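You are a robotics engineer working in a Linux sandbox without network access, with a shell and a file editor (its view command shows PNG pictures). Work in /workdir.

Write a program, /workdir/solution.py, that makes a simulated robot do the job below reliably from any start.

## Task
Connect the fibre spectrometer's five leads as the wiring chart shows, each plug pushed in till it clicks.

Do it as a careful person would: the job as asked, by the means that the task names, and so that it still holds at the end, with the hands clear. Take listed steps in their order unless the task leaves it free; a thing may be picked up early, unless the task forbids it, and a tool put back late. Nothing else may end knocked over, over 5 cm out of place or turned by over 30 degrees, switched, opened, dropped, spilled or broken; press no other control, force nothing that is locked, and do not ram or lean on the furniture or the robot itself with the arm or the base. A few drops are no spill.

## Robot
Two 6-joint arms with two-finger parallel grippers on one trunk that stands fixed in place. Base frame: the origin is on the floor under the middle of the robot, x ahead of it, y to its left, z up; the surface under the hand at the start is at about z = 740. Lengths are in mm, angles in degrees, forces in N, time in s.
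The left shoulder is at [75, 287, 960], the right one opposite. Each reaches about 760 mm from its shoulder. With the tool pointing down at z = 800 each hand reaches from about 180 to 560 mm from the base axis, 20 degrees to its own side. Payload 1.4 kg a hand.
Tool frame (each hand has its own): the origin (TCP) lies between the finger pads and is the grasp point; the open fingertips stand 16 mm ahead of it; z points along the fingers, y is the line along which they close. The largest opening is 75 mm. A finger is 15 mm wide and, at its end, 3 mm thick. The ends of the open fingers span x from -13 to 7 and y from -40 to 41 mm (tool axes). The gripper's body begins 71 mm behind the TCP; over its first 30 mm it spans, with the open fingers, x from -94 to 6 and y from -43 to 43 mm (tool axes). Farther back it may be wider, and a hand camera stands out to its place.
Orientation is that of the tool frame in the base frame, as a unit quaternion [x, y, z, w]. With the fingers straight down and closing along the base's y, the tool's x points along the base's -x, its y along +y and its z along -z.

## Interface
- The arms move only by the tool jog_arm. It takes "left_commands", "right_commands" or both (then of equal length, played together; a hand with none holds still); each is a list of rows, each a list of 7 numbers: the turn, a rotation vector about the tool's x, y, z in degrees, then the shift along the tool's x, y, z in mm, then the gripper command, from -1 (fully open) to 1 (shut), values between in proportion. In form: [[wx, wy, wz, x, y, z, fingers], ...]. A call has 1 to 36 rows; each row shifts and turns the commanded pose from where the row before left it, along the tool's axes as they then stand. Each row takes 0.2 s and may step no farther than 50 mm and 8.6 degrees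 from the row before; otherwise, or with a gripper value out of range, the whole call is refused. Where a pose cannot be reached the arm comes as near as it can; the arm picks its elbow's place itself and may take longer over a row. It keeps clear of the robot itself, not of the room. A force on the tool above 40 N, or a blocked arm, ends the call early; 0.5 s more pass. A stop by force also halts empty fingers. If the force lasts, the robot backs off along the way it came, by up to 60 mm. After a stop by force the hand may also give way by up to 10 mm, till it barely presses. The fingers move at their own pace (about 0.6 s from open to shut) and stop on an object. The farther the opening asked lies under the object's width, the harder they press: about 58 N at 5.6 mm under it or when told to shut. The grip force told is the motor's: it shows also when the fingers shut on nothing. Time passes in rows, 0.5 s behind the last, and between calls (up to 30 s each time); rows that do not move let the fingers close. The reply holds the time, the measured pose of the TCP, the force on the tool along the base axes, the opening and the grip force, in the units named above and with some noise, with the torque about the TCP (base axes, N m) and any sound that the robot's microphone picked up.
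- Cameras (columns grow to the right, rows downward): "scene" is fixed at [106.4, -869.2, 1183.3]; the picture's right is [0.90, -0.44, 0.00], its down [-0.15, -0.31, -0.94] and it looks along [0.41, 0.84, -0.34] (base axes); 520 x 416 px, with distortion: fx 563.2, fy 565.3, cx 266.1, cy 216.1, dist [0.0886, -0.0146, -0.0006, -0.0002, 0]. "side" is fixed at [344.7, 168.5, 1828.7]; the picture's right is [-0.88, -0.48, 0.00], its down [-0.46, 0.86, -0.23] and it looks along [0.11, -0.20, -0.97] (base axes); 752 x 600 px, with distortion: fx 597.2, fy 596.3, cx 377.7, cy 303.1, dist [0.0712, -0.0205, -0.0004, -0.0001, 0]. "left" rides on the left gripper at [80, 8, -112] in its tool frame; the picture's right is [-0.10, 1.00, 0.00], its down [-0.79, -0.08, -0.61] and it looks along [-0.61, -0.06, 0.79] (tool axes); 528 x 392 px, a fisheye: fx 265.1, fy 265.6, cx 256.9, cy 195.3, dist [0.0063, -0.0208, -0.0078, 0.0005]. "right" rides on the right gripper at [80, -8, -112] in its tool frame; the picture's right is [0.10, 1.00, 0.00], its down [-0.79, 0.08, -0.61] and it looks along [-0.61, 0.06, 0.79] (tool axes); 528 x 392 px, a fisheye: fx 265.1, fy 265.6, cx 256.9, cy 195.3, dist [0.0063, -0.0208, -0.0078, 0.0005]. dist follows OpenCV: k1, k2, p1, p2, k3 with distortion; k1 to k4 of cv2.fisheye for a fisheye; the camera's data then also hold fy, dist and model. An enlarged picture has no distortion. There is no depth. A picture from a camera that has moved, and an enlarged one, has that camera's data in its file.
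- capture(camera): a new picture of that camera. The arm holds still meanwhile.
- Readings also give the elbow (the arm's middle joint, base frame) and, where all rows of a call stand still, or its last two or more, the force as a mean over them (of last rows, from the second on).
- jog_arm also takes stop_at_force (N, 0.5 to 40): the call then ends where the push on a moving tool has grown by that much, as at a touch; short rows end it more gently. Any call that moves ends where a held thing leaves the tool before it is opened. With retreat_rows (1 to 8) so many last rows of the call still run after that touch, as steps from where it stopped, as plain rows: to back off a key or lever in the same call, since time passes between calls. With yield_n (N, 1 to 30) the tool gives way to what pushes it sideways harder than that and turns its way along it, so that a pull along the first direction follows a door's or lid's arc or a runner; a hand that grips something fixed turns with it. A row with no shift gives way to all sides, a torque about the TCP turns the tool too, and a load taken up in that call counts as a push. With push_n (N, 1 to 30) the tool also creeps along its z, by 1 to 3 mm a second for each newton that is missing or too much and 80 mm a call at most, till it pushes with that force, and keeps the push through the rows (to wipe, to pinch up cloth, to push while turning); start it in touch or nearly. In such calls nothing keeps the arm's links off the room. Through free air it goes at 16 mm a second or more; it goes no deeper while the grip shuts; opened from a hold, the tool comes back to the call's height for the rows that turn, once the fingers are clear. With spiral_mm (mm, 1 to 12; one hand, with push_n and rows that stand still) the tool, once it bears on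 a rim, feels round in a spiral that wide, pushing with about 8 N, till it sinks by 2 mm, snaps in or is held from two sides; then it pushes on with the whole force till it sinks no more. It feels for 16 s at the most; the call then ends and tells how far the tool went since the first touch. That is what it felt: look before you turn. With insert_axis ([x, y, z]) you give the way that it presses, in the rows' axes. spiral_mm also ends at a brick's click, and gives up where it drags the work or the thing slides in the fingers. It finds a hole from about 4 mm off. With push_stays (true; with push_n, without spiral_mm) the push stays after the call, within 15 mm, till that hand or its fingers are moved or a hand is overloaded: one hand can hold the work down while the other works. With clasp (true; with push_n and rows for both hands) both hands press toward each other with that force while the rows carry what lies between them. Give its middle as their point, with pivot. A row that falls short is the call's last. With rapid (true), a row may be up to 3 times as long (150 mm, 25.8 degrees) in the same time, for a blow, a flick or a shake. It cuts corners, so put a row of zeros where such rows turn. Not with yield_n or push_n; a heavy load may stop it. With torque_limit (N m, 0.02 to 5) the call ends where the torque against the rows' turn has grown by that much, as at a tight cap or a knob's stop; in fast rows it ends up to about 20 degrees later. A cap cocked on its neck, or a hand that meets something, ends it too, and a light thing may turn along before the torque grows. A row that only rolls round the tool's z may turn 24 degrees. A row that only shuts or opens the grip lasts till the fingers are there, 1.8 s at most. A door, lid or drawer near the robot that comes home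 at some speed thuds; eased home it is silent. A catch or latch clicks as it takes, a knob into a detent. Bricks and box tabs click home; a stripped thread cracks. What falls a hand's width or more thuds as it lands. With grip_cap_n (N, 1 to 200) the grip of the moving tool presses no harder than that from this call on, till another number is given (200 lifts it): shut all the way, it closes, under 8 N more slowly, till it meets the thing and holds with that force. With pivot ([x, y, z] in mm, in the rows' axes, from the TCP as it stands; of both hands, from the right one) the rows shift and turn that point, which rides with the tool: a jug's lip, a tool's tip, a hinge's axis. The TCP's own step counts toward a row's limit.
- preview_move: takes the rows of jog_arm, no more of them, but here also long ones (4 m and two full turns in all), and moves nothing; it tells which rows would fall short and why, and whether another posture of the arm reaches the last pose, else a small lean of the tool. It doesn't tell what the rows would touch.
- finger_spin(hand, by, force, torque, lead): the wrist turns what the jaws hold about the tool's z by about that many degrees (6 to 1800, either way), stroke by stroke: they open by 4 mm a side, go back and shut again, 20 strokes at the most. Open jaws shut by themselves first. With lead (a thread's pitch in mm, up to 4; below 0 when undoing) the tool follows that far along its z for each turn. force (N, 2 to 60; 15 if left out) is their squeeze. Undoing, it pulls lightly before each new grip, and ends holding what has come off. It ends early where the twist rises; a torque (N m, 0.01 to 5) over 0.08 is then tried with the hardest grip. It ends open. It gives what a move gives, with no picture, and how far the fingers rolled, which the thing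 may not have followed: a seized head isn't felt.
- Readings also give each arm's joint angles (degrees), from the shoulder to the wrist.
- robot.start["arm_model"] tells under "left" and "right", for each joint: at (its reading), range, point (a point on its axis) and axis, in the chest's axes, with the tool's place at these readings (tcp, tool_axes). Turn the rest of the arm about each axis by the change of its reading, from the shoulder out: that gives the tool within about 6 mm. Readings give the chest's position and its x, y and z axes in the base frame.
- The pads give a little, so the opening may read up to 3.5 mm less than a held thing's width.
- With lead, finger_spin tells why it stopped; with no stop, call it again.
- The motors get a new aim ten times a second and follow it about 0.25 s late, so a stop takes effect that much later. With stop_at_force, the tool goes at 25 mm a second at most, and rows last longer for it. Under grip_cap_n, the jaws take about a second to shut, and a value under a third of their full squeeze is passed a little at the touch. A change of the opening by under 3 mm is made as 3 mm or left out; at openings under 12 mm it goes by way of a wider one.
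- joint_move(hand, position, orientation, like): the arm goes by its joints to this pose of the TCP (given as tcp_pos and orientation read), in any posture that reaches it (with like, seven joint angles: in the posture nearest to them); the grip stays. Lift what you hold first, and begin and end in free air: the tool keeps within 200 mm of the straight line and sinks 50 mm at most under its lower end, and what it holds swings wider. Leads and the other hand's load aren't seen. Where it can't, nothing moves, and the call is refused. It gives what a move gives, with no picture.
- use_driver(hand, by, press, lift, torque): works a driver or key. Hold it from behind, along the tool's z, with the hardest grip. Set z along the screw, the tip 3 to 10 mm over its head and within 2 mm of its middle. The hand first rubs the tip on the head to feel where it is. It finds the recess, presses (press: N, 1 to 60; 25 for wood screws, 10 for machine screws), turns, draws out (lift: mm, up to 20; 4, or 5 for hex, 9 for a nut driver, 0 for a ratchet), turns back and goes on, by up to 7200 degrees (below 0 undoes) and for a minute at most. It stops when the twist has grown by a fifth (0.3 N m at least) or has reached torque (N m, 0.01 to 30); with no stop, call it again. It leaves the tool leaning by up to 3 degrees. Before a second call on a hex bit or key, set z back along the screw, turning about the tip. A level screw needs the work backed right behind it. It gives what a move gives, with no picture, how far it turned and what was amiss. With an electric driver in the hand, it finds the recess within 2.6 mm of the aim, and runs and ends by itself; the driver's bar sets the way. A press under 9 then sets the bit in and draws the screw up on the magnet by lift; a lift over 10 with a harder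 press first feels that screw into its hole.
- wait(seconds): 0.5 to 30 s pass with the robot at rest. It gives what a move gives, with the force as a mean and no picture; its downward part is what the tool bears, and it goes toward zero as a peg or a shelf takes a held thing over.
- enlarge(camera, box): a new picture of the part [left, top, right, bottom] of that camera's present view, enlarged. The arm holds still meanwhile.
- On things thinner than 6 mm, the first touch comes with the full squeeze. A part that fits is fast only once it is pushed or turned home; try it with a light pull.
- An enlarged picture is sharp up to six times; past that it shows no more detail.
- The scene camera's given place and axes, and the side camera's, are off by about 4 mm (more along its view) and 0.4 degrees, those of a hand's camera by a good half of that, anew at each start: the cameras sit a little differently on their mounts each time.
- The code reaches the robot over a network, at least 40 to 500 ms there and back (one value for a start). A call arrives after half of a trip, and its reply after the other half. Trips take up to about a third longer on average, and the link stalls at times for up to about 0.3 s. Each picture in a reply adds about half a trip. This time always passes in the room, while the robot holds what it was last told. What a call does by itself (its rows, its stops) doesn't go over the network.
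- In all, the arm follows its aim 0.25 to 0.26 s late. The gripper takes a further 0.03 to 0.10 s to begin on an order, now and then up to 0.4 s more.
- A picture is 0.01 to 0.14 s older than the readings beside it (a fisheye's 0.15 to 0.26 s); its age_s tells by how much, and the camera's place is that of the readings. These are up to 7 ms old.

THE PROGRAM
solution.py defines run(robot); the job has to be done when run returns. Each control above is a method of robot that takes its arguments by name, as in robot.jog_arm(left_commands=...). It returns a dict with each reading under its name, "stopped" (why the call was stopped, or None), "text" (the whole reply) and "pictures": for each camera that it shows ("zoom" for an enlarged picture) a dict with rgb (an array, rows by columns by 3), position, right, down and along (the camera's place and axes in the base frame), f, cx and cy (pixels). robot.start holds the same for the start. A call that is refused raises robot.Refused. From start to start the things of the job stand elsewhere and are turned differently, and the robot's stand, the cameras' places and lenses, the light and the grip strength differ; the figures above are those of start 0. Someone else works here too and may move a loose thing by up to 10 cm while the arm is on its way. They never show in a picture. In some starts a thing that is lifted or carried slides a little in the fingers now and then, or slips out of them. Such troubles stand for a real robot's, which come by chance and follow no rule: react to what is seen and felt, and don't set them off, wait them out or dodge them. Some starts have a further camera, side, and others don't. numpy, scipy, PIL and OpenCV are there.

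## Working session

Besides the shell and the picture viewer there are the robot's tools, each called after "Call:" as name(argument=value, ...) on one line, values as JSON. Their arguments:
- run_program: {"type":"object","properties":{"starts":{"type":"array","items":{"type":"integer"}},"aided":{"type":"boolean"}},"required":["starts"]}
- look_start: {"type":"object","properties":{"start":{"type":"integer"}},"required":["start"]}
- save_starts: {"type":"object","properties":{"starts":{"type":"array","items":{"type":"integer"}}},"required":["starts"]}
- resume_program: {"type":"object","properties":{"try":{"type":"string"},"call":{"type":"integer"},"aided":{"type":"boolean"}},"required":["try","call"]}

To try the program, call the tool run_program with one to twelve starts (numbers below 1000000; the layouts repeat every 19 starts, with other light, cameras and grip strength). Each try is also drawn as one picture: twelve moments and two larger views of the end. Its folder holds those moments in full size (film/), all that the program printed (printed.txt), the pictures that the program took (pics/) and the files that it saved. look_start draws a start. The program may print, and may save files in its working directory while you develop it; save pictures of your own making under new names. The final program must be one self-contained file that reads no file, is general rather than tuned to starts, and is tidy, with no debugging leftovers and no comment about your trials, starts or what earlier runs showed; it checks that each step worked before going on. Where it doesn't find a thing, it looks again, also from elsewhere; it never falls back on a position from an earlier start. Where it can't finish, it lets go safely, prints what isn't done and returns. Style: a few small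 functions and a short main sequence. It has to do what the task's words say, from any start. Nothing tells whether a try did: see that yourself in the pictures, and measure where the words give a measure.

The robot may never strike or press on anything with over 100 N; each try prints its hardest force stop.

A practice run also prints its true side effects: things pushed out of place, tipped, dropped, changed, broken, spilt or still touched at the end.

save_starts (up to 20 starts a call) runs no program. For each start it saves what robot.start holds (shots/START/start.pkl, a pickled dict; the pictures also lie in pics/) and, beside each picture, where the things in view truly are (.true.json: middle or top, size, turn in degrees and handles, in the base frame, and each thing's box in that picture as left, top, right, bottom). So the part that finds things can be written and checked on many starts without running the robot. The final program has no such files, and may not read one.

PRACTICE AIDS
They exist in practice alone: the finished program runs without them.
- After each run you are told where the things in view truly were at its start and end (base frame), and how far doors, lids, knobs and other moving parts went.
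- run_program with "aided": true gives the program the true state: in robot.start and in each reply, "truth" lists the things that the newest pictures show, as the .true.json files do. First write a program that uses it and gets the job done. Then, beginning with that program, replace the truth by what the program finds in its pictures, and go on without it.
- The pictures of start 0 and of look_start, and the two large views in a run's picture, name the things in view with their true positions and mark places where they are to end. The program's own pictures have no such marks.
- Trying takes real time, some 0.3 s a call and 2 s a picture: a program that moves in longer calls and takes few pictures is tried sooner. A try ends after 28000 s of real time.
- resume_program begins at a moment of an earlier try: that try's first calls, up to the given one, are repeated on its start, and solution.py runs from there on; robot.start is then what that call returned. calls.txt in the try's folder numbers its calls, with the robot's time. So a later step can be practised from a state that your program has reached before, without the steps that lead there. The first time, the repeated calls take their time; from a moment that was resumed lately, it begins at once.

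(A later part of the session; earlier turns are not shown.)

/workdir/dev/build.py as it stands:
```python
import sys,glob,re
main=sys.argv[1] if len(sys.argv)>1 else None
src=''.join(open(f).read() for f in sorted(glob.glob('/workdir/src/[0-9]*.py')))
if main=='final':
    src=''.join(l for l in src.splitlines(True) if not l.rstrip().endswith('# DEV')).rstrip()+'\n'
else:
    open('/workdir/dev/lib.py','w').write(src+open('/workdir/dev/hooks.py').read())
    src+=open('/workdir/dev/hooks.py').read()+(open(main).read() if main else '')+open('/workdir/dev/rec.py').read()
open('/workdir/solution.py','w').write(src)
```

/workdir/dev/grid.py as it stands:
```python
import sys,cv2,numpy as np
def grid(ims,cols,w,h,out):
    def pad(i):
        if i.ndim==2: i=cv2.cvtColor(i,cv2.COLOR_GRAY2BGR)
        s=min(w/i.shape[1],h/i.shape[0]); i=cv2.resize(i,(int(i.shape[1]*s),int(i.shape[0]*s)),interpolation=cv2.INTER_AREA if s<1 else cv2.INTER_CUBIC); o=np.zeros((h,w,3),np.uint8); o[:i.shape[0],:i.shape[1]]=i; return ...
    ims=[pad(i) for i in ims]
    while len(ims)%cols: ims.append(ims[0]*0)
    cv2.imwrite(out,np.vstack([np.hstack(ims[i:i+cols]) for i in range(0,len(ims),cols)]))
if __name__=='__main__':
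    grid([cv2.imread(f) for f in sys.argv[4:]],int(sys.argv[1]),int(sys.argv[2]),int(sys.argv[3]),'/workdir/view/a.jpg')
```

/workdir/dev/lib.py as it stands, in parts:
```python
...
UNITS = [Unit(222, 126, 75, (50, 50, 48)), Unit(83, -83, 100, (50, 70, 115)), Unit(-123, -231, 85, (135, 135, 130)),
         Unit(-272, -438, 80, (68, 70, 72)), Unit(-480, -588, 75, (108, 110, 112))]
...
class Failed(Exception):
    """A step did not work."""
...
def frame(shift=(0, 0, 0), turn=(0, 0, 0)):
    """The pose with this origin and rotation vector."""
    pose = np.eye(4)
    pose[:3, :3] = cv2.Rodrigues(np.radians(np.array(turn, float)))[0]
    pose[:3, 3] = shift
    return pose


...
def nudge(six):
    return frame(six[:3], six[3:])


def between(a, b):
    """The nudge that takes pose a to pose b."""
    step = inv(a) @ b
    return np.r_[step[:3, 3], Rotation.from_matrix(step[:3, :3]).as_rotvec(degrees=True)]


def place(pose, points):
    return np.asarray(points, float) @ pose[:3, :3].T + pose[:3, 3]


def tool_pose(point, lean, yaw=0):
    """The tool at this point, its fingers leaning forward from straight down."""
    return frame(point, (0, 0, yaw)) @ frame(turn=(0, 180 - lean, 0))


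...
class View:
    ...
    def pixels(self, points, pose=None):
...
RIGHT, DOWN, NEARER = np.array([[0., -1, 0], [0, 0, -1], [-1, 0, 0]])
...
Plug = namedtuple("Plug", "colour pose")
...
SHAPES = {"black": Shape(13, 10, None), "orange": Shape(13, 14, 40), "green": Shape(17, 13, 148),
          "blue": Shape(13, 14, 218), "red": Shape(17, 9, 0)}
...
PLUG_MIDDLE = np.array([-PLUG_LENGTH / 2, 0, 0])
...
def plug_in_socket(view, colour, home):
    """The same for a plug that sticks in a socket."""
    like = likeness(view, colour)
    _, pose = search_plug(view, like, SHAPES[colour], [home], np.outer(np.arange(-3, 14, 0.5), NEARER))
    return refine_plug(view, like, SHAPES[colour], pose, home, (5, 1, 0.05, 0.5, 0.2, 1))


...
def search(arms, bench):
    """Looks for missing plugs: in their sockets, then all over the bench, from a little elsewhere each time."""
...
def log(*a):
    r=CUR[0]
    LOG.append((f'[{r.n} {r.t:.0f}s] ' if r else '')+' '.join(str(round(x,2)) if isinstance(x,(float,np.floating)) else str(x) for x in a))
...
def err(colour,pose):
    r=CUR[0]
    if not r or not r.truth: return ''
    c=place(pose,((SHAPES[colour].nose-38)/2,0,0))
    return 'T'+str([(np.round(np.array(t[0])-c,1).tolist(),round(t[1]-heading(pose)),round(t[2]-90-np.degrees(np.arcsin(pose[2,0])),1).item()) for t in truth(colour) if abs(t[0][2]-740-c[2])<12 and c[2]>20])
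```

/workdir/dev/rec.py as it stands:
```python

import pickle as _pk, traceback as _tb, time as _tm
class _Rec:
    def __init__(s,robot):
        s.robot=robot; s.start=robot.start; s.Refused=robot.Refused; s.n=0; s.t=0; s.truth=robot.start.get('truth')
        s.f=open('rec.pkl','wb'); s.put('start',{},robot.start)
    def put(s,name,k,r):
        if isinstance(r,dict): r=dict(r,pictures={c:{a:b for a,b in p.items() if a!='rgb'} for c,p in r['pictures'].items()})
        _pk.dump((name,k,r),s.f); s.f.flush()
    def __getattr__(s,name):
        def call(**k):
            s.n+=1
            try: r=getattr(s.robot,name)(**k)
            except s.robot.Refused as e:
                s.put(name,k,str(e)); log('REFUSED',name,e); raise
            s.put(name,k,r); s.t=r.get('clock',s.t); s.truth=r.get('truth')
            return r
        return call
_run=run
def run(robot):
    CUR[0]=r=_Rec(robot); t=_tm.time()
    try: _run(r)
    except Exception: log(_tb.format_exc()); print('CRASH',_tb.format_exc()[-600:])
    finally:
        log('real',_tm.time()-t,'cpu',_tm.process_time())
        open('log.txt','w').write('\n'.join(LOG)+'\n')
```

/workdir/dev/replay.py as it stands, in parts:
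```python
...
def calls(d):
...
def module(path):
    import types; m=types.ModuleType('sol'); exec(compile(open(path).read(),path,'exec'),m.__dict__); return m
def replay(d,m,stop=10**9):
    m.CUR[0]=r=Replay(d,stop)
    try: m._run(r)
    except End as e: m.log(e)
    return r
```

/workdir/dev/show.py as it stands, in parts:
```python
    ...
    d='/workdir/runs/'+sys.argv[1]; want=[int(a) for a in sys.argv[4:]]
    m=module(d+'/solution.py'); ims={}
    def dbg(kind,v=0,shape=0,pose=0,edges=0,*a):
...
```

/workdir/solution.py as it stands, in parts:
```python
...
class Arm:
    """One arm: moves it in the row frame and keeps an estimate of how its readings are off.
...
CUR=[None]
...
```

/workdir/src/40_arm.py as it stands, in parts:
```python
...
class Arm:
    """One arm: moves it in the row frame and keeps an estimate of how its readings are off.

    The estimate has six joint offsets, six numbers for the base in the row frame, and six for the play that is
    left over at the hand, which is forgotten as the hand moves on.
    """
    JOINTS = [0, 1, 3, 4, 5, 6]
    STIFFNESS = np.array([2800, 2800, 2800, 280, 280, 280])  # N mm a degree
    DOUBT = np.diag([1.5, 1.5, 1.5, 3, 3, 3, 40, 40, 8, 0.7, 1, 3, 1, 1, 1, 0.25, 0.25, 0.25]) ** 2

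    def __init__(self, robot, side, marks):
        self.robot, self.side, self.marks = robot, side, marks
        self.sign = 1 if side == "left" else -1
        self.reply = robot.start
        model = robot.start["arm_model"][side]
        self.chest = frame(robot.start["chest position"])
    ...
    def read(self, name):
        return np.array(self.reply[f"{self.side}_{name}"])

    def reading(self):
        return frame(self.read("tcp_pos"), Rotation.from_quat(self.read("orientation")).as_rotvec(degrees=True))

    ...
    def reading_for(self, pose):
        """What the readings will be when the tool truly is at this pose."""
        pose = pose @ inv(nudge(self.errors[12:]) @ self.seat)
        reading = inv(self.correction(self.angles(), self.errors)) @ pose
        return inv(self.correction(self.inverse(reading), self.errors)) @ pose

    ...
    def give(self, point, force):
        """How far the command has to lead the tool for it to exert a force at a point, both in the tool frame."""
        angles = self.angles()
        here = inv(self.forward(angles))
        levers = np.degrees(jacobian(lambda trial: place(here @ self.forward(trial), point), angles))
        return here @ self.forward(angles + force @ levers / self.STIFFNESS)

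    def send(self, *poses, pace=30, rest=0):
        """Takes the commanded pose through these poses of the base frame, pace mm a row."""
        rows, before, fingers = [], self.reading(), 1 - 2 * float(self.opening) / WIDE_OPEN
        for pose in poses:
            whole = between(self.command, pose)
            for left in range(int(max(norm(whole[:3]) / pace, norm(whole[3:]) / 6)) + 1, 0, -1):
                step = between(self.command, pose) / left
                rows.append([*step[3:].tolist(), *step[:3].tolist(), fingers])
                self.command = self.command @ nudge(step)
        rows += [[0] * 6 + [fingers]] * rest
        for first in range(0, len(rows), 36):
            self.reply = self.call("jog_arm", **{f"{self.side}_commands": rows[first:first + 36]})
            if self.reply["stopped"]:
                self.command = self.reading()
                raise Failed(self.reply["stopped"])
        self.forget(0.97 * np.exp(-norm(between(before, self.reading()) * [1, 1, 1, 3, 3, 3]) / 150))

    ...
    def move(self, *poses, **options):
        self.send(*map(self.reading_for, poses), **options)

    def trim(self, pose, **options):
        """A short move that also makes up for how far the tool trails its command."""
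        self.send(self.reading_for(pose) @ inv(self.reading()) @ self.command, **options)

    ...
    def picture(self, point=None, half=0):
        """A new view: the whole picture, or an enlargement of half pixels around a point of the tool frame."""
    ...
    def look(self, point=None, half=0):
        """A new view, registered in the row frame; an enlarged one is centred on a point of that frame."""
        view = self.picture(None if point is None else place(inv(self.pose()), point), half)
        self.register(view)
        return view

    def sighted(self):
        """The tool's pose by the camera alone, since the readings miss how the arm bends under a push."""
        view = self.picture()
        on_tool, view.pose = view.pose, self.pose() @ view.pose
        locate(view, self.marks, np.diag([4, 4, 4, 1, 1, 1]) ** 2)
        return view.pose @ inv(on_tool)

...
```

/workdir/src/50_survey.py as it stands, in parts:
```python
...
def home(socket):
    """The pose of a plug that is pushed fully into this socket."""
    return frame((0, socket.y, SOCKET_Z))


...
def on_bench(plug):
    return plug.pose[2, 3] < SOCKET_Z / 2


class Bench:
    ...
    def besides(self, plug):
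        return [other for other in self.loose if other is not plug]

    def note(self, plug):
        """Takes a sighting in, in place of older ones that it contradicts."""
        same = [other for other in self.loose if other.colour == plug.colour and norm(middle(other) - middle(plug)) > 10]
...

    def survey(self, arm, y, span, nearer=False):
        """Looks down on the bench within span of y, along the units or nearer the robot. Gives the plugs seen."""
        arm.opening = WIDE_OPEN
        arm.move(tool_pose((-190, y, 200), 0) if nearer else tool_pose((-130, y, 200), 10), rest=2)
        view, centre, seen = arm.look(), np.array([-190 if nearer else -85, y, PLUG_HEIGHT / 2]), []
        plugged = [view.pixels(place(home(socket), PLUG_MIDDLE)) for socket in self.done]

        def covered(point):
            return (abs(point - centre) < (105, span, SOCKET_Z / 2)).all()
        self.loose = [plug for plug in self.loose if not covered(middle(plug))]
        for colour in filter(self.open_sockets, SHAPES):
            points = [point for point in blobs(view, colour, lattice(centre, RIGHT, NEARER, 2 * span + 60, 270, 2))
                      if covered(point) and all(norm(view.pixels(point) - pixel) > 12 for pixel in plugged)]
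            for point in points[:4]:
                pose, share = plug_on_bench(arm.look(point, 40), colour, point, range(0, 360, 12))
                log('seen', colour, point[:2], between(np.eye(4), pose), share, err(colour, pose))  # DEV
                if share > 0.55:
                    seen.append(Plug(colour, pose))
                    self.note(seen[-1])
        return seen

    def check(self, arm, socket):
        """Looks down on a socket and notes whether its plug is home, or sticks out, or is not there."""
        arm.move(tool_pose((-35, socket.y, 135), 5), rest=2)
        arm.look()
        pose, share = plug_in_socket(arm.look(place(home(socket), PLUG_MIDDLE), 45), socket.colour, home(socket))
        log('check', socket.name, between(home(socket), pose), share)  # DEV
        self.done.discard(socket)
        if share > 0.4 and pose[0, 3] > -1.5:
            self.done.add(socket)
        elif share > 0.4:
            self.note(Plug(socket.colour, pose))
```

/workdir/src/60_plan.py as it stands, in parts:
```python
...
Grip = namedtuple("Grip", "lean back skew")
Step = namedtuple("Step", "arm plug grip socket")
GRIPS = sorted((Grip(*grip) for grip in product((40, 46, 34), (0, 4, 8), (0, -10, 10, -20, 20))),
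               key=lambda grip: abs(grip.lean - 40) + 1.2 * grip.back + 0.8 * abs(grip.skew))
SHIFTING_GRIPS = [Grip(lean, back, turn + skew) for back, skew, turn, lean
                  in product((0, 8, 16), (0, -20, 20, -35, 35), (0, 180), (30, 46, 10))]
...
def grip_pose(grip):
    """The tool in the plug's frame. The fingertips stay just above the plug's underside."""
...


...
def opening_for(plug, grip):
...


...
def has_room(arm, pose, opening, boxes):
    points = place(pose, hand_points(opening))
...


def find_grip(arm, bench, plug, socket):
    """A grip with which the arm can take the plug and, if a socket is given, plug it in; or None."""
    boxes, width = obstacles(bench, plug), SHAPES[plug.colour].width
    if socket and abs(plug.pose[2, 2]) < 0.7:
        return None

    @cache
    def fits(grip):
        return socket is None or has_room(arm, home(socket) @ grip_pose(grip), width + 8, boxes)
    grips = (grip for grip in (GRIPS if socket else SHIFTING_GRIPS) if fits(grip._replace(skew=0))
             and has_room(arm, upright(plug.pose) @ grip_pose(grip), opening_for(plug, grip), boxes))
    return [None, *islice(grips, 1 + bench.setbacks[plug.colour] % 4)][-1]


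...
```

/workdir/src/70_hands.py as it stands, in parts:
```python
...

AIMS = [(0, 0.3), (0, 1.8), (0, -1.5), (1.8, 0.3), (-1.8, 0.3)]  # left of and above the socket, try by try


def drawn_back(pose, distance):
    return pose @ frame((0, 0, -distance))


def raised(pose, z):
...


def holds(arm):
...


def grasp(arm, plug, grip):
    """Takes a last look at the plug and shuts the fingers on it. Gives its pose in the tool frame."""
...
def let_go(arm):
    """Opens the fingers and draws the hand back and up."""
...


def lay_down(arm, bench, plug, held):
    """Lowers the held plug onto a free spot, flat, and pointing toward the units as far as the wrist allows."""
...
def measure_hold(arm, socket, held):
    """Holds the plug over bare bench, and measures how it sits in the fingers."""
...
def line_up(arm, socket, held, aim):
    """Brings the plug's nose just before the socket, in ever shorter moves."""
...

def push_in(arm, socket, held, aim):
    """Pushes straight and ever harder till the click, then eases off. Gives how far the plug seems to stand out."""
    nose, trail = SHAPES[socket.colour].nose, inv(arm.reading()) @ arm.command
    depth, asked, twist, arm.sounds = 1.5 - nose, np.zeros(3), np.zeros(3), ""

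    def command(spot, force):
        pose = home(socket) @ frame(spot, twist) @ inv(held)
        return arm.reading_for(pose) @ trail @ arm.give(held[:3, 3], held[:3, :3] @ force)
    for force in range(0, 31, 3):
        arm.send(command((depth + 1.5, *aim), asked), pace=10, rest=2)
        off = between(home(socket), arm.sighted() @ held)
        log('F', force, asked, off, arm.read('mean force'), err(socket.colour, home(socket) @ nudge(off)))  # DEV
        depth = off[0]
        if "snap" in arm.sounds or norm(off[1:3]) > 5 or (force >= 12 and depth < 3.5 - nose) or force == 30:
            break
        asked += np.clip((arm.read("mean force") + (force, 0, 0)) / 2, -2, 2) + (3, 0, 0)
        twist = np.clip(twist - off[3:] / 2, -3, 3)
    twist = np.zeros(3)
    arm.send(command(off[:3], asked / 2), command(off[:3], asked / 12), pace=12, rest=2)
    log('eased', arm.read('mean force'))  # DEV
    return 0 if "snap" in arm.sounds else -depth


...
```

```bash
cd /workdir && grep "cam\|real" runs/012_start8/log.txt | sed 's/  */ /g' | cut -c1-170
```

```text
[27 34s] cam 72 72 [0.22 0.24 0.06] [-29.53 330.2 71.7 ] [-0.75 -1.03 1.13] [-0.02 -0.01 -0.01] [-44.2 40.2 125.6 -51. 48.7 -23.6] 10.53
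[28 35s] cam 72 69 [ 0.31 0.24 -0.01] [-29.51 330.04 69.22] [-0.68 -0.65 1.24] [-0.01 -0.01 -0.02] [-44.2 40.7 125.5 -51.4 48.7 -23.6] 8.01
[29 36s] cam 72 66 [0.22 0.24 0.06] [-29.79 329.47 66.44] [-0.41 -0.29 1.03] [-0.01 0. 0.04] [-44.2 41.2 125.6 -52.1 48.7 -23.6] 5.27
[30 38s] cam 72 63 [ 0.32 0.14 -0.01] [-29.86 329.18 63.99] [-0.17 0.34 1.27] [-0.04 0.01 0.02] [-44.2 41.7 125.5 -52.6 48.7 -23.6] 2.54
[31 39s] cam 72 60 [ 0.41 0.3 -0.08] [-29.76 329.4 61.04] [-0.86 -0.49 1.09] [-0.03 0.04 -0.04] [-44.2 42.3 125.4 -52.9 48.7 -23.6] -0.06
[32 40s] cam 72 57 [ 0.16 0.32 -0.04] [-29.57 329.81 58.6 ] [-2.51 -1.28 4.04] [0. 0.64 0.09] [-44.2 42.9 125.3 -53.4 48.7 -23.6] -2.43
[33 42s] cam 72 54 [-0.09 0.13 -0.57] [-29.41 330.77 57.83] [-5.6 -1.59 13.14] [-0.13 2.13 0.12] [-44.2 43.1 125.1 -53.7 49. -23. ] -3.77
[36 46s] cam 60 48 [ 0.08 0.23 -0.21] [-31.16 329.92 49.21] [-0.83 -0.51 1.19] [-0.03 -0.01 -0.01] [-41.9 39.3 119.1 -30.5 55.2 -30.5] 17.12
[37 48s] cam 60 45 [-0.01 0.22 -0.15] [-30.73 330.09 47.02] [-0.75 -0.42 0.87] [-0.01 -0.02 0.01] [-41.9 39.7 119.1 -31. 55.3 -30.5] 14.94
[38 49s] cam 60 42 [ 0.09 0.23 -0.21] [-30.82 330.07 43.11] [-0.84 -0.66 1.08] [-0.04 0.01 -0.03] [-41.9 40.4 119. -31.6 55.2 -30.5] 11.0
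[39 50s] cam 60 39 [-0. 0.22 -0.15] [-30.47 330.04 40.26] [-1.06 -0.83 0.75] [-0.03 0.05 -0.03] [-41.9 41. 118.9 -32.2 55.3 -30.5] 8.16
[40 52s] cam 60 36 [-0. 0.22 -0.15] [-30.27 330.21 37.02] [-0.83 -0.72 0.9 ] [0. 0.03 0. ] [-41.9 41.6 118.9 -32.8 55.3 -30.6] 4.93
[41 53s] cam 60 33 [-0.1 0.23 -0.09] [-30.69 330.07 34.08] [-0.18 0.19 1.07] [-0.01 0.01 0.04] [-41.9 42.1 119. -33.4 55.2 -30.6] 2.05
[42 55s] cam 60 30 [ 0. 0.23 -0.15] [-30.87 329.62 31.31] [ 0.01 -0.21 0.62] [0.03 0.02 0.02] [-41.9 42.6 119. -33.9 55.2 -30.6] -0.77
[43 56s] cam 60 27 [-0.11 0.08 -0.09] [-30.97 329.64 28.16] [0.06 0. 1.44] [-0.03 -0.01 -0.01] [-41.9 43.2 119.1 -34.6 55.2 -30.6] -4.25
[44 57s] cam 60 24 [-0.17 0.31 -0.19] [-31.12 329.97 25.71] [-3.06 -2.45 8.05] [-0.02 1.07 0.07] [-41.9 43.6 118.9 -34.7 55.5 -30.4] -6.13
[45 59s] cam 60 21 [-0.78 0.61 -0.77] [-30.77 332.03 24.18] [-4.41 -2.69 15.32] [-0.1 2.38 0.18] [-41.9 43.9 118.6 -34.7 56.1 -29.9] -6.99
[46 60s] real 48.49 cpu 3.1
```

```bash
cd /workdir && cp -r src src_v1 && python3 - <<'E'
import re
def sub(f,a,b):
    s=open(f).read(); assert s.count(a)==1,(f,a,s.count(a)); open(f,'w').write(s.replace(a,b))
sub('src/40_arm.py','[2800, 2800, 2800, 280, 280, 280]','[3300, 6400, 6300, 232, 200, 230]')
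sub('src/40_arm.py','''        view = self.picture(None if point is None else place(inv(self.pose()), point), half)
''','''        if self.lead(self.command) > 6:  # at rest in free air, this means that a stop has reset the command
            log('resync', between(self.reading(), self.command))  # DEV
            self.command = self.reading()
        view = self.picture(None if point is None else place(inv(self.pose()), point), half)
''')
sub('src/40_arm.py','''    def send(self''','''    def lead(self, command):
        return norm(between(self.reading(), command)[:3])

    def send(self''')
sub('src/50_survey.py','''                      if covered(point) and all(norm(view.pixels(point) - pixel) > 12 for pixel in plugged)]
''','''                      if covered(point) and all(norm(view.pixels(point) - pixel) > 12 for pixel in plugged)
                      and not any(point[0] > -3 and unit.right < point[1] < unit.left for unit in UNITS)]
''')
s=open('src/50_survey.py').read()
s=s[:s.index('    def check(')]+'''    def check(self, arm, socket):
        """Looks down on a socket. It stays done only if its plug is seen to be home."""
        for aside in (0, 25, -25):
            arm.move(tool_pose((-35, socket.y + aside, 135), 5), rest=2)
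            arm.look()
            pose, share = plug_in_socket(arm.look(place(home(socket), PLUG_MIDDLE), 45), socket.colour, home(socket))
            log('check', socket.name, between(home(socket), pose), share)  # DEV
            if socket not in self.done:
                break
            if share > 0.4 and pose[0, 3] > -2:
                return
        self.done.discard(socket)
        if share > 0.4:
            self.note(Plug(socket.colour, pose))


'''
open('src/50_survey.py','w').write(s)
sub('src/60_plan.py','''product((40, 46, 34), (0, 4, 8), (0, -10, 10, -20, 20))),
               key=lambda grip: abs(grip.lean - 40) + 1.2 * grip.back + 0.8 * abs(grip.skew))
''','''product((46, 40, 34), (0, 4, 8), (0, -10, 10, -20, 20))),
               key=lambda grip: 1.2 * grip.back + 0.8 * abs(grip.skew) - grip.lean)
PUSHING_GRIPS = [Grip(lean, -3, 0) for lean in (60, 55, 50, 45)]  # the flatter the hand, the harder it can push
''')
sub('src/60_plan.py','''    if socket and abs(plug.pose[2, 2]) < 0.7:
        return None
''','''    if not on_bench(plug):
        return next((grip for grip in PUSHING_GRIPS
                     if has_room(arm, plug.pose @ grip_pose(grip), opening_for(plug, grip), boxes)), None)
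    if socket and abs(plug.pose[2, 2]) < 0.7:
        return None
''')
s=open('src/70_hands.py').read()
s=s[:s.index('def push_in')]+'''def push_in(arm, socket, held, aim=(0, 0)):
    """Pushes straight and ever harder till the click, then eases off. Tells whether the plug sits in the socket."""
    entered, trail = 3.5 - SHAPES[socket.colour].nose, inv(arm.reading()) @ arm.command
    spot, arm.sounds = between(home(socket), arm.pose() @ held)[:3], ""

    def command(goal, force):
        pose = home(socket) @ frame(goal) @ inv(held)
        return arm.reading_for(pose) @ trail @ arm.give(held[:3, 3], held[:3, :3] @ PUSH * force)
    for force in range(0, 34, 3):
        pushing = command(spot + (2, 0, 0) if spot[0] > entered else (entered - 0.5, *aim), force)
        if arm.lead(pushing) > LONGEST_LEAD or (force > 9 and spot[0] < entered) or norm(spot[1:]) > 5:
            break
        arm.send(pushing, pace=10, rest=2)
        off = between(home(socket), arm.sighted() @ held)  # DEV
        spot = off[:3]  # DEV
        #FINAL spot = between(home(socket), arm.sighted() @ held)[:3]
        log('F', force, off, arm.read('mean force'), round(arm.lead(pushing)), err(socket.colour, home(socket) @ nudge(off)))  # DEV
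        if "snap" in arm.sounds or norm(arm.read("mean force")) > 33:
            break
    arm.send(command(spot, force / 2), command(spot, force / 15), pace=12, rest=2)
    log('eased', arm.read('mean force'))  # DEV
    return "snap" in arm.sounds or (spot[0] > entered and norm(spot[1:]) < 5)


def plug_in(arm, socket, held):
    for aim in AIMS:
        held = measure_hold(arm, socket, held)
        line_up(arm, socket, held, aim)
        try:
            if push_in(arm, socket, held, aim):
                return
        except Failed:
            if "snap" in arm.sounds:
                return
        arm.trim(frame(40 * NEARER) @ arm.pose(), pace=8)
    raise Failed(f"the {socket.colour} plug did not go into {socket.name}")


def carry(step, held, bench):
    """Lifts the plug and plugs it in. If it has no socket or does not go in, lays it down again."""
    arm, plug, _, socket = step
    plugged = False
    try:
        clear = drawn_back(arm.pose(), 40)
        arm.move(clear, raised(clear, 70), pace=15)
        if socket:
            plug_in(arm, socket, held)
            plugged = True
    finally:
        if holds(arm) and not plugged:
            lay_down(arm, bench, plug, held)


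def carry_out(step, bench):
    """Takes the plug and plugs it in, pushes it home or shifts it. Whatever happens, the hand ends empty and clear."""
    arm, plug, grip, socket = step
    bench.loose = bench.besides(plug)
    try:
        held = grasp(arm, plug, grip)
        if on_bench(plug):
            carry(step, held, bench)
        else:
            push_in(arm, socket, held)
    finally:
        let_go(arm)
    if socket:
        if "snap" in arm.sounds or not on_bench(plug):
            bench.done.add(socket)
        bench.check(arm, socket)
        if socket not in bench.done and not on_bench(plug):
            raise Failed(f"the {plug.colour} plug did not click into {socket.name}")


'''
s=s.replace('''try by try
''','''try by try
PUSH = np.array([1, 0, -0.14])  # a little downward, which spares the soft wrist
LONGEST_LEAD = 95  # with its command farther ahead than this, the arm stops as blocked
''')
open('src/70_hands.py','w').write(s)
sub('dev/build.py',"if not l.rstrip().endswith('# DEV')).rstrip()+'\\n'","if not l.rstrip().endswith('# DEV')).replace('#FINAL ','').rstrip()+'\\n'")
sub('src/40_arm.py','raise Failed(self.reply["stopped"])','raise Failed(f"the {self.side} arm met too much resistance")')
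E
python3 dev/build.py
```

```text
(no output)
```

Call:
run_program(starts=[27,0], aided=true)

```text
start 27: the program ran to its end; ended at 863 s after 652 calls; force stops 0; side effects: none; picture: runs/013_start27/film.png
truly, at the start (base frame, mm): power lead middle [332.0, 455.0, 743.0]; black plug middle [455.0, 423.0, 746.0], turned -127.0 degrees; black plug middle [397.0, 346.0, 746.0], turned -127.0 degrees; fibre lead middle [266.0, 220.0, 743.0]; orange plug middle [372.0, 295.0, 746.0], turned -77.0 degrees; orange plug middle [394.0, 202.0, 746.0], turned -77.0 degrees; shutter lead middle [324.0, 48.0, 743.0]; green plug middle [439.0, 105.0, 746.0], turned -86.0 degrees; green plug middle [446.0, 9.0, 746.0], turned -86.0 degrees; fibre lead middle [318.0, -106.0, 743.0]; blue plug middle [435.0, -53.0, 746.0], turned -87.0 degrees; blue plug middle [440.0, -149.0, 746.0], turned -87.0 degrees; data lead middle [280.0, -310.0, 743.0]; red plug middle [381.0, -234.0, 746.0], turned -76.0 degrees; red plug middle [405.0, -327.0, 746.0], turned -76.0 degrees
truly, at the end (base frame, mm): power lead middle [430.0, 290.0, 770.0]; black plug middle [491.0, 395.0, 780.0], turned -89.0 degrees; black plug middle [490.0, 290.0, 780.0], turned -89.0 degrees; fibre lead middle [377.0, 160.0, 758.0]; orange plug middle [493.0, 235.0, 780.0], turned -90.0 degrees; orange plug middle [493.0, 85.0, 780.0], turned -90.0 degrees; shutter lead middle [387.0, 60.0, 758.0]; green plug middle [492.0, 180.0, 780.0], turned -90.0 degrees; green plug middle [492.0, -65.0, 780.0], turned -90.0 degrees; fibre lead middle [377.0, -48.0, 757.0]; blue plug middle [493.0, 31.0, 780.0], turned -90.0 degrees; blue plug middle [493.0, -120.0, 780.0],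 turned -90.0 degrees; data lead middle [376.0, -236.0, 758.0]; red plug middle [490.0, -175.0, 780.0], turned -90.0 degrees; red plug middle [490.0, -285.0, 780.0], turned -90.0 degrees
Trying again: the red plug did not go into spectrometer DATA.
10 of 10 plugs are in.

start 0: the program ran to its end; ended at 683 s after 651 calls; force stops 0; side effects: none; picture: runs/013_start0/film.png
truly, at the start (base frame, mm): power lead middle [400.0, 178.0, 743.0]; black plug middle [508.0, 245.0, 746.0], turned -81.0 degrees; black plug middle [524.0, 150.0, 746.0], turned -81.0 degrees; fibre lead middle [280.0, 120.0, 742.0]; orange plug middle [400.0, 169.0, 747.0], turned -89.0 degrees; orange plug middle [400.0, 73.0, 746.0], turned -89.0 degrees; shutter lead middle [383.0, -42.0, 743.0]; green plug middle [498.0, 15.0, 746.0], turned -85.0 degrees; green plug middle [506.0, -80.0, 746.0], turned -85.0 degrees; fibre lead middle [361.0, -239.0, 743.0]; blue plug middle [454.0, -148.0, 746.0], turned -67.0 degrees; blue plug middle [490.0, -236.0, 747.0], turned -69.0 degrees; data lead middle [384.0, -312.0, 743.0]; red plug middle [507.0, -286.0, 746.0], turned -97.0 degrees; red plug middle [492.0, -380.0, 746.0], turned -99.0 degrees
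truly, at the end (base frame, mm): power lead middle [425.0, 234.0, 758.0]; black plug middle [540.0, 295.0, 780.0], turned -89.0 degrees; black plug middle [540.0, 190.0, 780.0], turned -90.0 degrees; fibre lead middle [427.0, 64.0, 758.0]; orange plug middle [543.0, 135.0, 780.0], turned -90.0 degrees; orange plug middle [542.0, -15.0, 780.0], turned -90.0 degrees; shutter lead middle [437.0, -43.0, 756.0]; green plug middle [542.0, 80.0, 780.0], turned -90.0 degrees; green plug middle [541.0, -165.0, 780.0], turned -91.0 degrees; fibre lead middle [434.0, -171.0, 756.0]; blue plug middle [543.0, -69.0, 780.0], turned -90.0 degrees; blue plug middle [543.0, -220.0, 780.0], turned -90.0 degrees; data lead middle [432.0, -312.0, 754.0]; red plug middle [540.0, -275.0, 780.0], turned -90.0 degrees; red plug middle [539.0, -384.0, 780.0], turned -91.0 degrees
Trying again: the blue plug is not where it was seen.
Trying again: the orange plug is not where it was seen.
10 of 10 plugs are in.
```

```bash
cd /workdir; cat > dev/brief.py <<'E'
import sys,re
for d in sys.argv[1:]:
    L=open(f'/workdir/runs/{d}/log.txt').read().splitlines(); out=[]; cur=''; F=None
    def nums(s): return [float(x) for x in re.findall(r'-?\d+\.?\d*',s)]
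    for l in L:
        m=re.match(r'\[(\d+) (\d+)s\] (\S+) ?(.*)',l)
        if not m: cur+=' |'+l; continue
        n,t,k,r=m.groups(); r=re.sub(' +',' ',r)
        if k=='STEP':
            out.append(cur); w=r.split(); v=nums(r); s=re.search("name='(.*?)'",r)
            cur=f"{n} {w[0][0]} {w[1]} ({v[0]:.0f},{v[1]:.0f},{v[3]:.0f}) G{v[4]:.0f},{v[5]:.0f},{v[6]:.0f} {s.group(1).split()[-1] if s else 'SHIFT'}"
        elif k=='close': v=nums(r); cur+=f" c({v[0]:.0f},{v[1]:.0f},{v[5]:.0f} {v[6]:.1f})"
        elif k=='hand': v=nums(r); cur+=f" h({v[0]:.0f},{v[2]:.1f},{v[4]:.0f} {v[6]:.1f})"
        elif k=='F': F=nums(r)
        elif k=='eased' and F: cur+=f" F{F[0]:.0f}@{F[1]:.1f}({F[7]:.0f},{F[9]:.0f})"; F=None
        elif k=='!!': cur+=' !'+r.replace(' None','')[:60]
        elif k=='check': v=nums(r); cur+=f" k{v[0]:.1f}/{v[6]:.1f}" if v[6]>0 else ' k-'
        elif k in('seen','tip','grasp','left','right'): pass
        else: cur+=f' [{n} {k} {r[:50]}]'
    print(d); print('\n'.join(o for o in out+[cur] if o))
E
python3 dev/brief.py 013_start27 013_start0
```

```text
013_start27
73 r red (-98,-562,14) G46,0,0 DATA c(0,0,0 1.0) h(0,-0.0,-0 0.7) !snap F21@1.4(-23,3) k0.2/1.0
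114 r blue (-67,-384,2) G46,0,0 FIBRE c(2,1,0 0.8) h(-1,-0.5,-1 0.6) !snap F18@2.6(-19,2) k0.2/1.0
153 r red (-123,-468,10) G46,0,0 DATA c(1,0,-0 1.0) h(-1,-0.7,-0 0.7) F9@-5.9(-4,-4) h(-0,0.0,0 0.7) F9@-6.0(-8,1) h(-0,0.0,0 0.8) F9@-8.5(-11,1) h(0,-0.0,-0 0.8) F9@-6.0(-10,2) h(-0,0.0,0 0.7) F9@-8.5(-12,2) [255 FAILED the red plug did not go into spectrometer DATA]
259 l black (-49,188,-37) G46,0,0 OUT c(1,-0,-0 1.0) h(1,0.2,-1 0.6) !snap F12@2.1(-11,-1) k1.1/0.8
295 l black (-108,110,-10) G46,0,0 POWER c(2,-0,0 0.9) h(0,0.4,-1 0.6) !snap F15@2.5(-16,0) k0.0/1.0
332 l orange (-135,60,13) G46,0,0 LIGHT c(1,1,-0 0.8) h(1,0.2,-1 0.4) h(2,-0.0,-2 0.5) !snap F21@2.9(-23,4) k0.2/0.9
375 l green (-66,-130,5) G46,0,0 SHUTTER c(-1,0,-0 1.0) h(0,-0.2,-0 0.8) !snap F15@0.8(-15,2) k0.2/1.0
412 l orange (-112,-34,19) G46,0,0 IN c(1,0,-0 1.0) h(0,0.3,-1 0.6) !snap F12@2.1(-12,1) k0.0/1.0
448 l green (-58,-225,-7) G30,0,0 SHIFT c(2,-0,-0 1.0)
463 l blue (-71,-288,0) G46,0,0 OUT c(1,-0,0 1.0) h(-0,0.7,-1 0.6) !snap F12@1.9(-15,5) k0.3/1.0 k- k-
513 l green (-110,-187,6) G46,0,0 SYNC c(1,1,-0 1.0) h(0,1.1,-0 0.7) F9@-12.5(-10,2) h(1,-0.2,-0 0.7) !snap F15@1.3(-14,-0) [563 resync [-7.24 -1.09 -1.32 1.36 16.47 0.08]] k0.1/1.0 k-
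585 r red (-113,-452,-0) G46,4,0 DATA c(1,0,-0 1.0) h(-1,-0.8,-0 0.7) !snap F15@0.2(-21,6) k0.2/1.0 k1.0/0.9 k-0.5/0.9 k-0.0/0.9 k-0.2/0.9 k-0.0/1.0 k-0.1/1.0 k0.2/1.0 k0.1/1.0 k0.2/1.0 k0.1/1.0 [652 real 1425.55 cpu 58.87]
013_start0
74 r red (-62,-514,-9) G46,0,0 DATA c(2,-1,-0 1.0) h(-1,-0.7,-1 0.7) !snap F18@0.5(-13,-3) k5.0/0.7
116 r blue (-66,-372,21) G46,0,0 FIBRE c(1,1,0 0.9) h(-1,0.2,1 0.7) !snap F18@0.9(-22,5) k1.5/1.0
156 r red (-46,-420,-8) G46,0,0 DATA c(0,-0,-1 1.0) h(-1,0.1,-0 0.8) F9@-5.8(-9,0) h(0,-0.0,-0 0.8) F9@-6.0(-8,-1) h(0,-0.0,0 0.8) F9@-8.4(-11,1) h(0,-0.0,-0 0.8) F9@-6.0(-6,-3) h(-0,-0.0,0 0.7) !snap F15@-0.2(-11,-3) k-0.5/1.0
266 r green (-48,-215,5) G46,0,0 SYNC c(-0,0,-0 1.0) h(-1,0.5,-0 0.8) !snap F18@-0.0(-13,-2) [300 resync [-4.71 4.2 -3.27 -0.51 -1.03 -0.33]] k-8.4/0.1 [303 resync [ 0.54 26.48 0.55 -0.06 0.2 -0.23]] k3.7/0.9
308 r blue (-50,-267,21) G46,0,0 OUT c(-8,-2,-20 0.0) [312 FAILED the blue plug is not where it was seen]
317 l black (-31,15,9) G46,0,0 POWER c(2,-0,-0 0.9) h(1,0.1,-1 0.6) !snap F12@2.1(-9,-2) k5.1/1.0
353 l orange (-157,35,0) G46,0,0 LIGHT c(2,1,-0 1.0) h(0,0.8,0 0.6) !snap F15@2.5(-20,4) [385 resync [-6.14 -1.73 -1.64 0.36 0.34 0.05]] k- [388 resync [ 5.95 1.86 2.19 -0.74 1.37 0.45]] k0.1/1.0
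394 l green (-58,-120,10) G46,0,0 SHUTTER c(2,-1,0 0.9) h(1,0.5,-0 0.7) !snap F15@0.5(-13,-1) [426 resync [-10.88 -3.47 -5.35 0.42 4.34 -0.69]] k- [429 resync [-5.62 21.64 -1.08 -0.48 5.5 -0.42]] k3.0/0.9
434 l orange (-144,-69,-0) G46,0,0 IN c(-11,7,1 1.0) [438 FAILED the orange plug is not where it was seen] k-8.8/0.1 [443 resync [-29.71 59.85 11.69 -0.27 1.94 0.49]] k- [446 resync [-24.93 3.92 14.35 0.36 3.1 0.41]] k-
458 l black (-46,110,9) G46,0,0 OUT c(2,0,0 0.9) h(0,0.2,-2 0.6) !snap F15@2.1(-17,3) k-1.2/0.9 [494 resync [-29.13 57.57 7.17 -0.43 1.77 0.04]] k- [497 resync [-26.97 2.84 9.39 0.23 2.43 0.45]] k-
510 l orange (-155,-63,-9) G46,4,0 IN c(3,-0,0 1.0) h(0,0.2,-1 0.7) !snap F15@1.9(-17,1) [542 resync [-13.96 -2.92 -3.85 0.7 17.62 -0.23]] k- [545 resync [-10.65 23.09 -2.62 0.02 18.24 0.03]] k-2.8/0.9 [548 resync [-13.83 -26.14 -4.83 0.24 17.88 -0.14]] k-1.0/1.0 [552 resync [-19.39 35.09 8.79 -0.14 1.04 0.54]] k-
566 r blue (-103,-284,21) G46,4,0 OUT [567 resync [ 3.47 -4.83 -3.98 -0.31 0.79 -0.34]] c(2,0,-0 1.0) h(-1,0.5,-0 0.7) !snap F15@0.6(-18,3) [598 resync [-10.06 4.06 -6.59 -0.53 5.78 0.52]] k- [601 resync [-4.15 25.66 -0.48 0.33 7.38 0.45]] k0.1/1.0 k0.7/0.8 k0.9/0.8 [611 resync [ -3.88 -25.36 -2.2 -0.15 -1.03 -0.16]] k- k-0.1/1.0 [617 resync [ 1.65 -69.73 -0.85 -0.46 0.67 0.09]] k-4.5/1.0 [620 resync [ -0.53 -40.72 0.87 -0.32 0.81 0.08]] k-2.7/1.0 [623 resync [ 0.01 -79.03 0.01 -0.5 1.57 0.09]] k-0.4/1.0 [627 resync [-29.31 59.35 7.87 -0.56 1.6 0.28]] k- [630 resync [-25.13 80.56 13.01 0.36 2.69 0.65]] k-1.2/1.0 [633 resync [-22.95 1.89 10.22 0.09 3.05 0.21]] k0.7/1.0 k-1.0/1.0 k0.1/1.0 k-2.1/0.9 k-0.5/1.0 k-1.2/1.0 [651 real 1156.45 cpu 60.15]
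```

View /workdir/runs/013_start27/film.png

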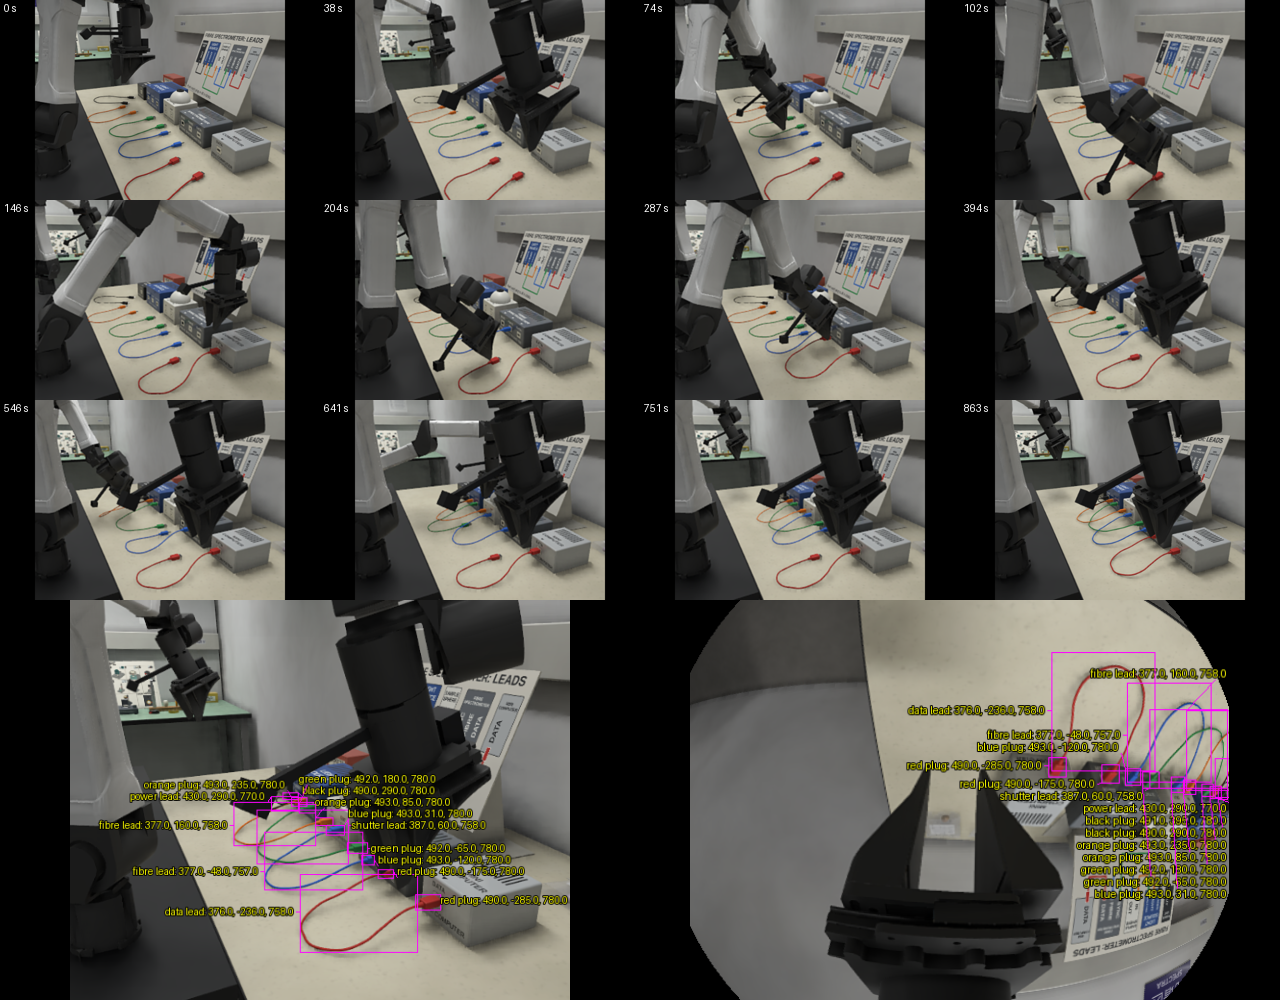

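```bash
cd /workdir && awk -F'[][ ]' '($2>=88 && $2<=110)||($2>=170 && $2<=180)||($2>=600&&$2<=615)' runs/013_start27/log.txt | grep " F " | cut -c1-220 | sed 's/  */ /g'; cd dev; python3 -c "
from replay import *
import re
for d in ('013_start27','013_start0'):
  c=calls('/workdir/runs/'+d)
  for n,(name,k,r) in enumerate(c):
    for l in r['text'].splitlines():
        if 'reach' in l: print(d,n,l[:5],l[55:200])
c=calls('/workdir/runs/013_start0')
for n in range(108,114):
    name,k,r=c[n]; print(n,name,r.get('clock'),r.get('right_tcp_pos'),[ (p['position'],p.get('age_s')) for p in r['pictures'].values()], len(k.get('right_commands',[])))
print(c[0][2].keys())
"
```

```text
[91 121s] F 0 [-6.86 0.56 0.08 -0.15 0.11 -0.03] [-3.24 -0.13 2.03] 0 T[([503.4, 234.4, 739.9], 0, -0.9)]
[93 123s] F 3 [-6.15 0.58 0.11 -0.02 0.03 -0.01] [-4.49 0.14 0.4 ] 11 T[([503.7, 234.4, 739.9], 0, 0.0)]
[95 126s] F 6 [-5.53 0.66 0.1 0.06 -0.3 -0.24] [-5.92 -0.2 0.42] 23 T[([503.0, 234.3, 740.0], 0, -0.3)]
[97 128s] F 9 [-4.92 0.54 0.08 -0.01 -0.23 -0.16] [-9.92 0.1 0.41] 33 T[([503.4, 234.4, 740.0], 0, -0.2)]
[99 130s] F 12 [-3.51 0.46 0.04 -0. -0.46 -0.29] [-12.67 -0.13 2.71] 46 T[([503.0, 234.5, 740.1], 0, -0.5)]
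[101 132s] F 15 [-2.43 0.45 0.07 -0.02 -0.21 -0.3 ] [-15.45 -0.92 0.57] 58 T[([502.9, 234.5, 740.0], 0, -0.2)]
[103 134s] F 18 [-0.9 0.45 0.14 -0.12 -0.11 -0.36] [-13.02 -0.01 -4.11] 69 T[([503.4, 234.5, 739.9], 0, -0.1)]
[105 137s] F 21 [ 1.43 0.45 0.08 -0.21 -0.38 -0.42] [-22.82 -0.37 2.8 ] 80 T[([503.1, 234.4, 740.0], 0, -0.4)]
[171 224s] F 0 [-7.17 -0.12 0.03 0.14 0.06 -0.24] [-2.26 -0.83 3.48] 2 T[([503.7, 235.1, 740.0], 0, -0.9), ([511.7, 125.1, 740.0], 0, 0.1)]
[173 226s] F 3 [-6.59 -0.08 0.06 0.15 -0.09 -0.18] [-4.15 -0.71 1.57] 11 T[([504.1, 235.0, 740.0], 0, -1.1), ([511.1, 125.0, 740.0], 0, -0.1)]
[175 228s] F 6 [-6.11 -0.03 0.1 0.19 -0.13 -0.18] [-4.12 0.35 -1.49] 21 T[([503.6, 235.0, 739.9], 0, -0.1), ([510.6, 125.0, 739.9], 0, -0.1)]
[177 230s] F 9 [-5.89 -0.06 0.13 0.42 -0.44 -0.3 ] [-4.12 0.64 -3.53] 32 T[([503.4, 235.0, 740.0], 0, -0.4), ([510.4, 125.0, 740.0], 0, -0.4)]
[603 797s] F 0 [-8.06 0.16 0.13 -0.29 -0.09 -0.1 ] [-3.49 -0.23 2.28] 4 T[([504.6, 234.8, 739.9], 0, -0.1), ([512.6, 124.8, 739.9], 0, 0.9)]
[605 800s] F 3 [-6.56 0.24 0.14 -0.07 -0.09 -0.09] [-6.37 -0.24 2.67] 13 T[([505.1, 234.7, 739.9], 0, -0.1), ([511.1, 124.7, 739.9], 0, 0.9)]
[607 802s] F 6 [-5.55 0.23 0.13 -0.1 -0.25 -0.07] [-8.92 -0.22 3.61] 23 T[([505.0, 234.8, 739.9], 0, -0.3), ([510.0, 124.8, 739.9], 0, 0.7)]
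[609 804s] F 9 [-5.1 0.24 0.13 -0.03 -0.2 -0.12] [-12.12 -0.07 3.56] 33 T[([504.6, 234.7, 739.9], 0, -0.2), ([509.6, 124.7, 739.9], 0, 0.8)]
[611 806s] F 12 [-2.57 0.23 0.1 0.07 -0.66 -0.16] [-12.85 0.05 2.41] 44 T[([505.1, 234.7, 740.1], 0, -0.7), ([507.1, 124.7, 740.1], 0, 0.3)]
[613 809s] F 15 [ 0.16 0.07 0.09 0.11 -0.58 -0.07] [-20.82 -1.39 6.08] 55 T[([504.3, 234.9, 740.1], 0, -0.6), ([504.3, 124.9, 740.1], 0, 0.4)]
013_start27 563 left  n: row 5 (row 5: the arm can't take that pose from this posture; short by 2.0 mm and 5.0 degrees)
013_start0 303 right an: row 1 (row 1: joint 4 at its end (1 is at the shoulder); short by 28.0 mm and 1.0 degrees)
013_start0 426 left  n: row 7 (row 7: joint 4 at its end (1 is at the shoulder); short by 5.0 mm and 6.0 degrees)
013_start0 429 left  n: row 1 (row 1: the arm can't take that pose from this posture; short by 23.0 mm and 4.0 degrees)
013_start0 443 right an: row 16 (row 16: joint 4 at its end (1 is at the shoulder); short by 10.0 mm and 1.0 degrees)
013_start0 446 right an: row 1 (row 1: joint 4 at its end (1 is at the shoulder); short by 15.0 mm and 1.0 degrees)
013_start0 494 right an: row 16 (row 16: joint 4 at its end (1 is at the shoulder); short by 5.0 mm and 0.0 degrees)
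013_start0 497 right an: row 1 (row 1: joint 4 at its end (1 is at the shoulder); short by 15.0 mm and 1.0 degrees)
013_start0 542 left  n: row 5 (row 5: the arm can't take that pose from this posture; short by 3.0 mm and 5.0 degrees)
013_start0 545 left  n: row 1 (row 1: the arm can't take that pose from this posture; short by 8.0 mm and 6.0 degrees)
013_start0 548 left  n: row 1 (row 1: the arm can't take that pose from this posture; short by 11.0 mm and 6.0 degrees)
013_start0 552 right an: row 15 (row 15: joint 4 at its end (1 is at the shoulder); short by 6.0 mm and 0.0 degrees)
013_start0 598 right an: row 7 (row 7: joint 4 at its end (1 is at the shoulder); short by 3.0 mm and 5.0 degrees)
013_start0 601 right an: row 1 (row 1: joint 4 at its end (1 is at the shoulder); short by 16.0 mm and 3.0 degrees)
013_start0 611 left  n: row 2 (row 2: joint 4 at its end (1 is at the shoulder); short by 26.0 mm and 0.0 degrees)
013_start0 617 left  n: row 1 (row 1: joint 4 at its end (1 is at the shoulder); short by 18.0 mm and 0.0 degrees)
013_start0 620 left  n: row 1 (row 1: joint 4 at its end (1 is at the shoulder); short by 17.0 mm and 1.0 degrees)
013_start0 623 left  n: row 1 (row 1: joint 4 at its end (1 is at the shoulder); short by 11.0 mm and 0.0 degrees)
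013_start0 627 right an: row 16 (row 16: joint 4 at its end (1 is at the shoulder); short by 7.0 mm and 0.0 degrees)
013_start0 630 right an: row 1 (row 1: joint 4 at its end (1 is at the shoulder); short by 29.0 mm and 1.0 degrees)
013_start0 633 right an: row 1 (row 1: joint 4 at its end (1 is at the shoulder); short by 25.0 mm and 3.0 degrees)
108 jog_arm 116.8 [521.1, -384.9, 876.1] [] 9
109 capture None None [(array([ 435.4, -390.4,  983.6]), 0.183)] 0
110 enlarge None None [(array([ 435.4, -390.4,  983.5]), 0.191)] 0
111 jog_arm 119.6 [426.3, -285.8, 934.2] [] 8
112 capture None None [(array([ 332.8, -291.2, 1035.1]), 0.198)] 0
113 enlarge None None [(array([ 332.8, -291.2, 1035.1]), 0.176)] 0
dict_keys(['stopped', 'text', 'clock', 'left_tcp_pos', 'left_orientation', 'left_ft_force', 'left_wrist_torque', 'left_finger_gap', 'left_gripper_force', 'left_joint angles', 'left_elbow', 'right_tcp_pos', 'right_orientation', 'right_ft_force', 'right_wrist_torque', 'right_finger_gap', 'right_gripper_force', 'right_joint angles', 'right_elbow', 'chest position', 'chest axes', 'truth', 'pictures', 'arm_model', '_n'])
```

```bash
cd /workdir/dev && python3 show.py 013_start0 4 330 109 110 348 349 151 304 310 311 >/dev/null; cat > reg.py <<'E'
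from replay import *
d='/workdir/runs/'+sys.argv[1]; want=[int(a) for a in sys.argv[2:]]
m=module(d+'/solution.py'); reg=m.Arm.register
def r2(a,v,g=None):
    k=reg(a,v,g)
    if m.CUR[0].n in want: print(m.CUR[0].n,a.side,k,len(getattr(v,'found',[[]])[0]),v.step,np.sqrt(np.diag(v.spread)),v.angles)
    return k
m.Arm.register=r2; m.print=lambda *a:0; replay(d,m,max(want)+1)
E
python3 reg.py 013_start0 109 110 348 349 150 151 | sed 's/  */ /g'
```

```text
109 right 39 39 [-0.95 2.03 -0.64 -0.28 -0.02 0.13] [0.43 0.58 0.33 0.14 0.1 0.04] [-10.3 61.2 35.5 80.8 88.3 -7.8]
110 right 0 0 [0. 0. 0. 0. 0. 0.] [0.43 0.58 0.33 0.14 0.1 0.04] [-10.3 61.2 35.5 80.8 88.3 -7.8]
151 right 50 51 [ 1.45 0.45 -0.24 -0.02 -0.07 -0.06] [0.27 0.49 0.16 0.12 0.06 0.03] [ 8.4 60.3 37.3 79.7 89.9 10.9]
348 left 48 48 [-0.65 2.22 0.22 -0.65 -0.01 -0.03] [0.27 0.49 0.18 0.13 0.06 0.03] [12.5 62.9 32.9 81.4 91. 13.9]
349 left 0 0 [0. 0. 0. 0. 0. 0.] [0.27 0.49 0.18 0.13 0.06 0.03] [12.5 62.9 32.9 81.4 91. 13.9]
```

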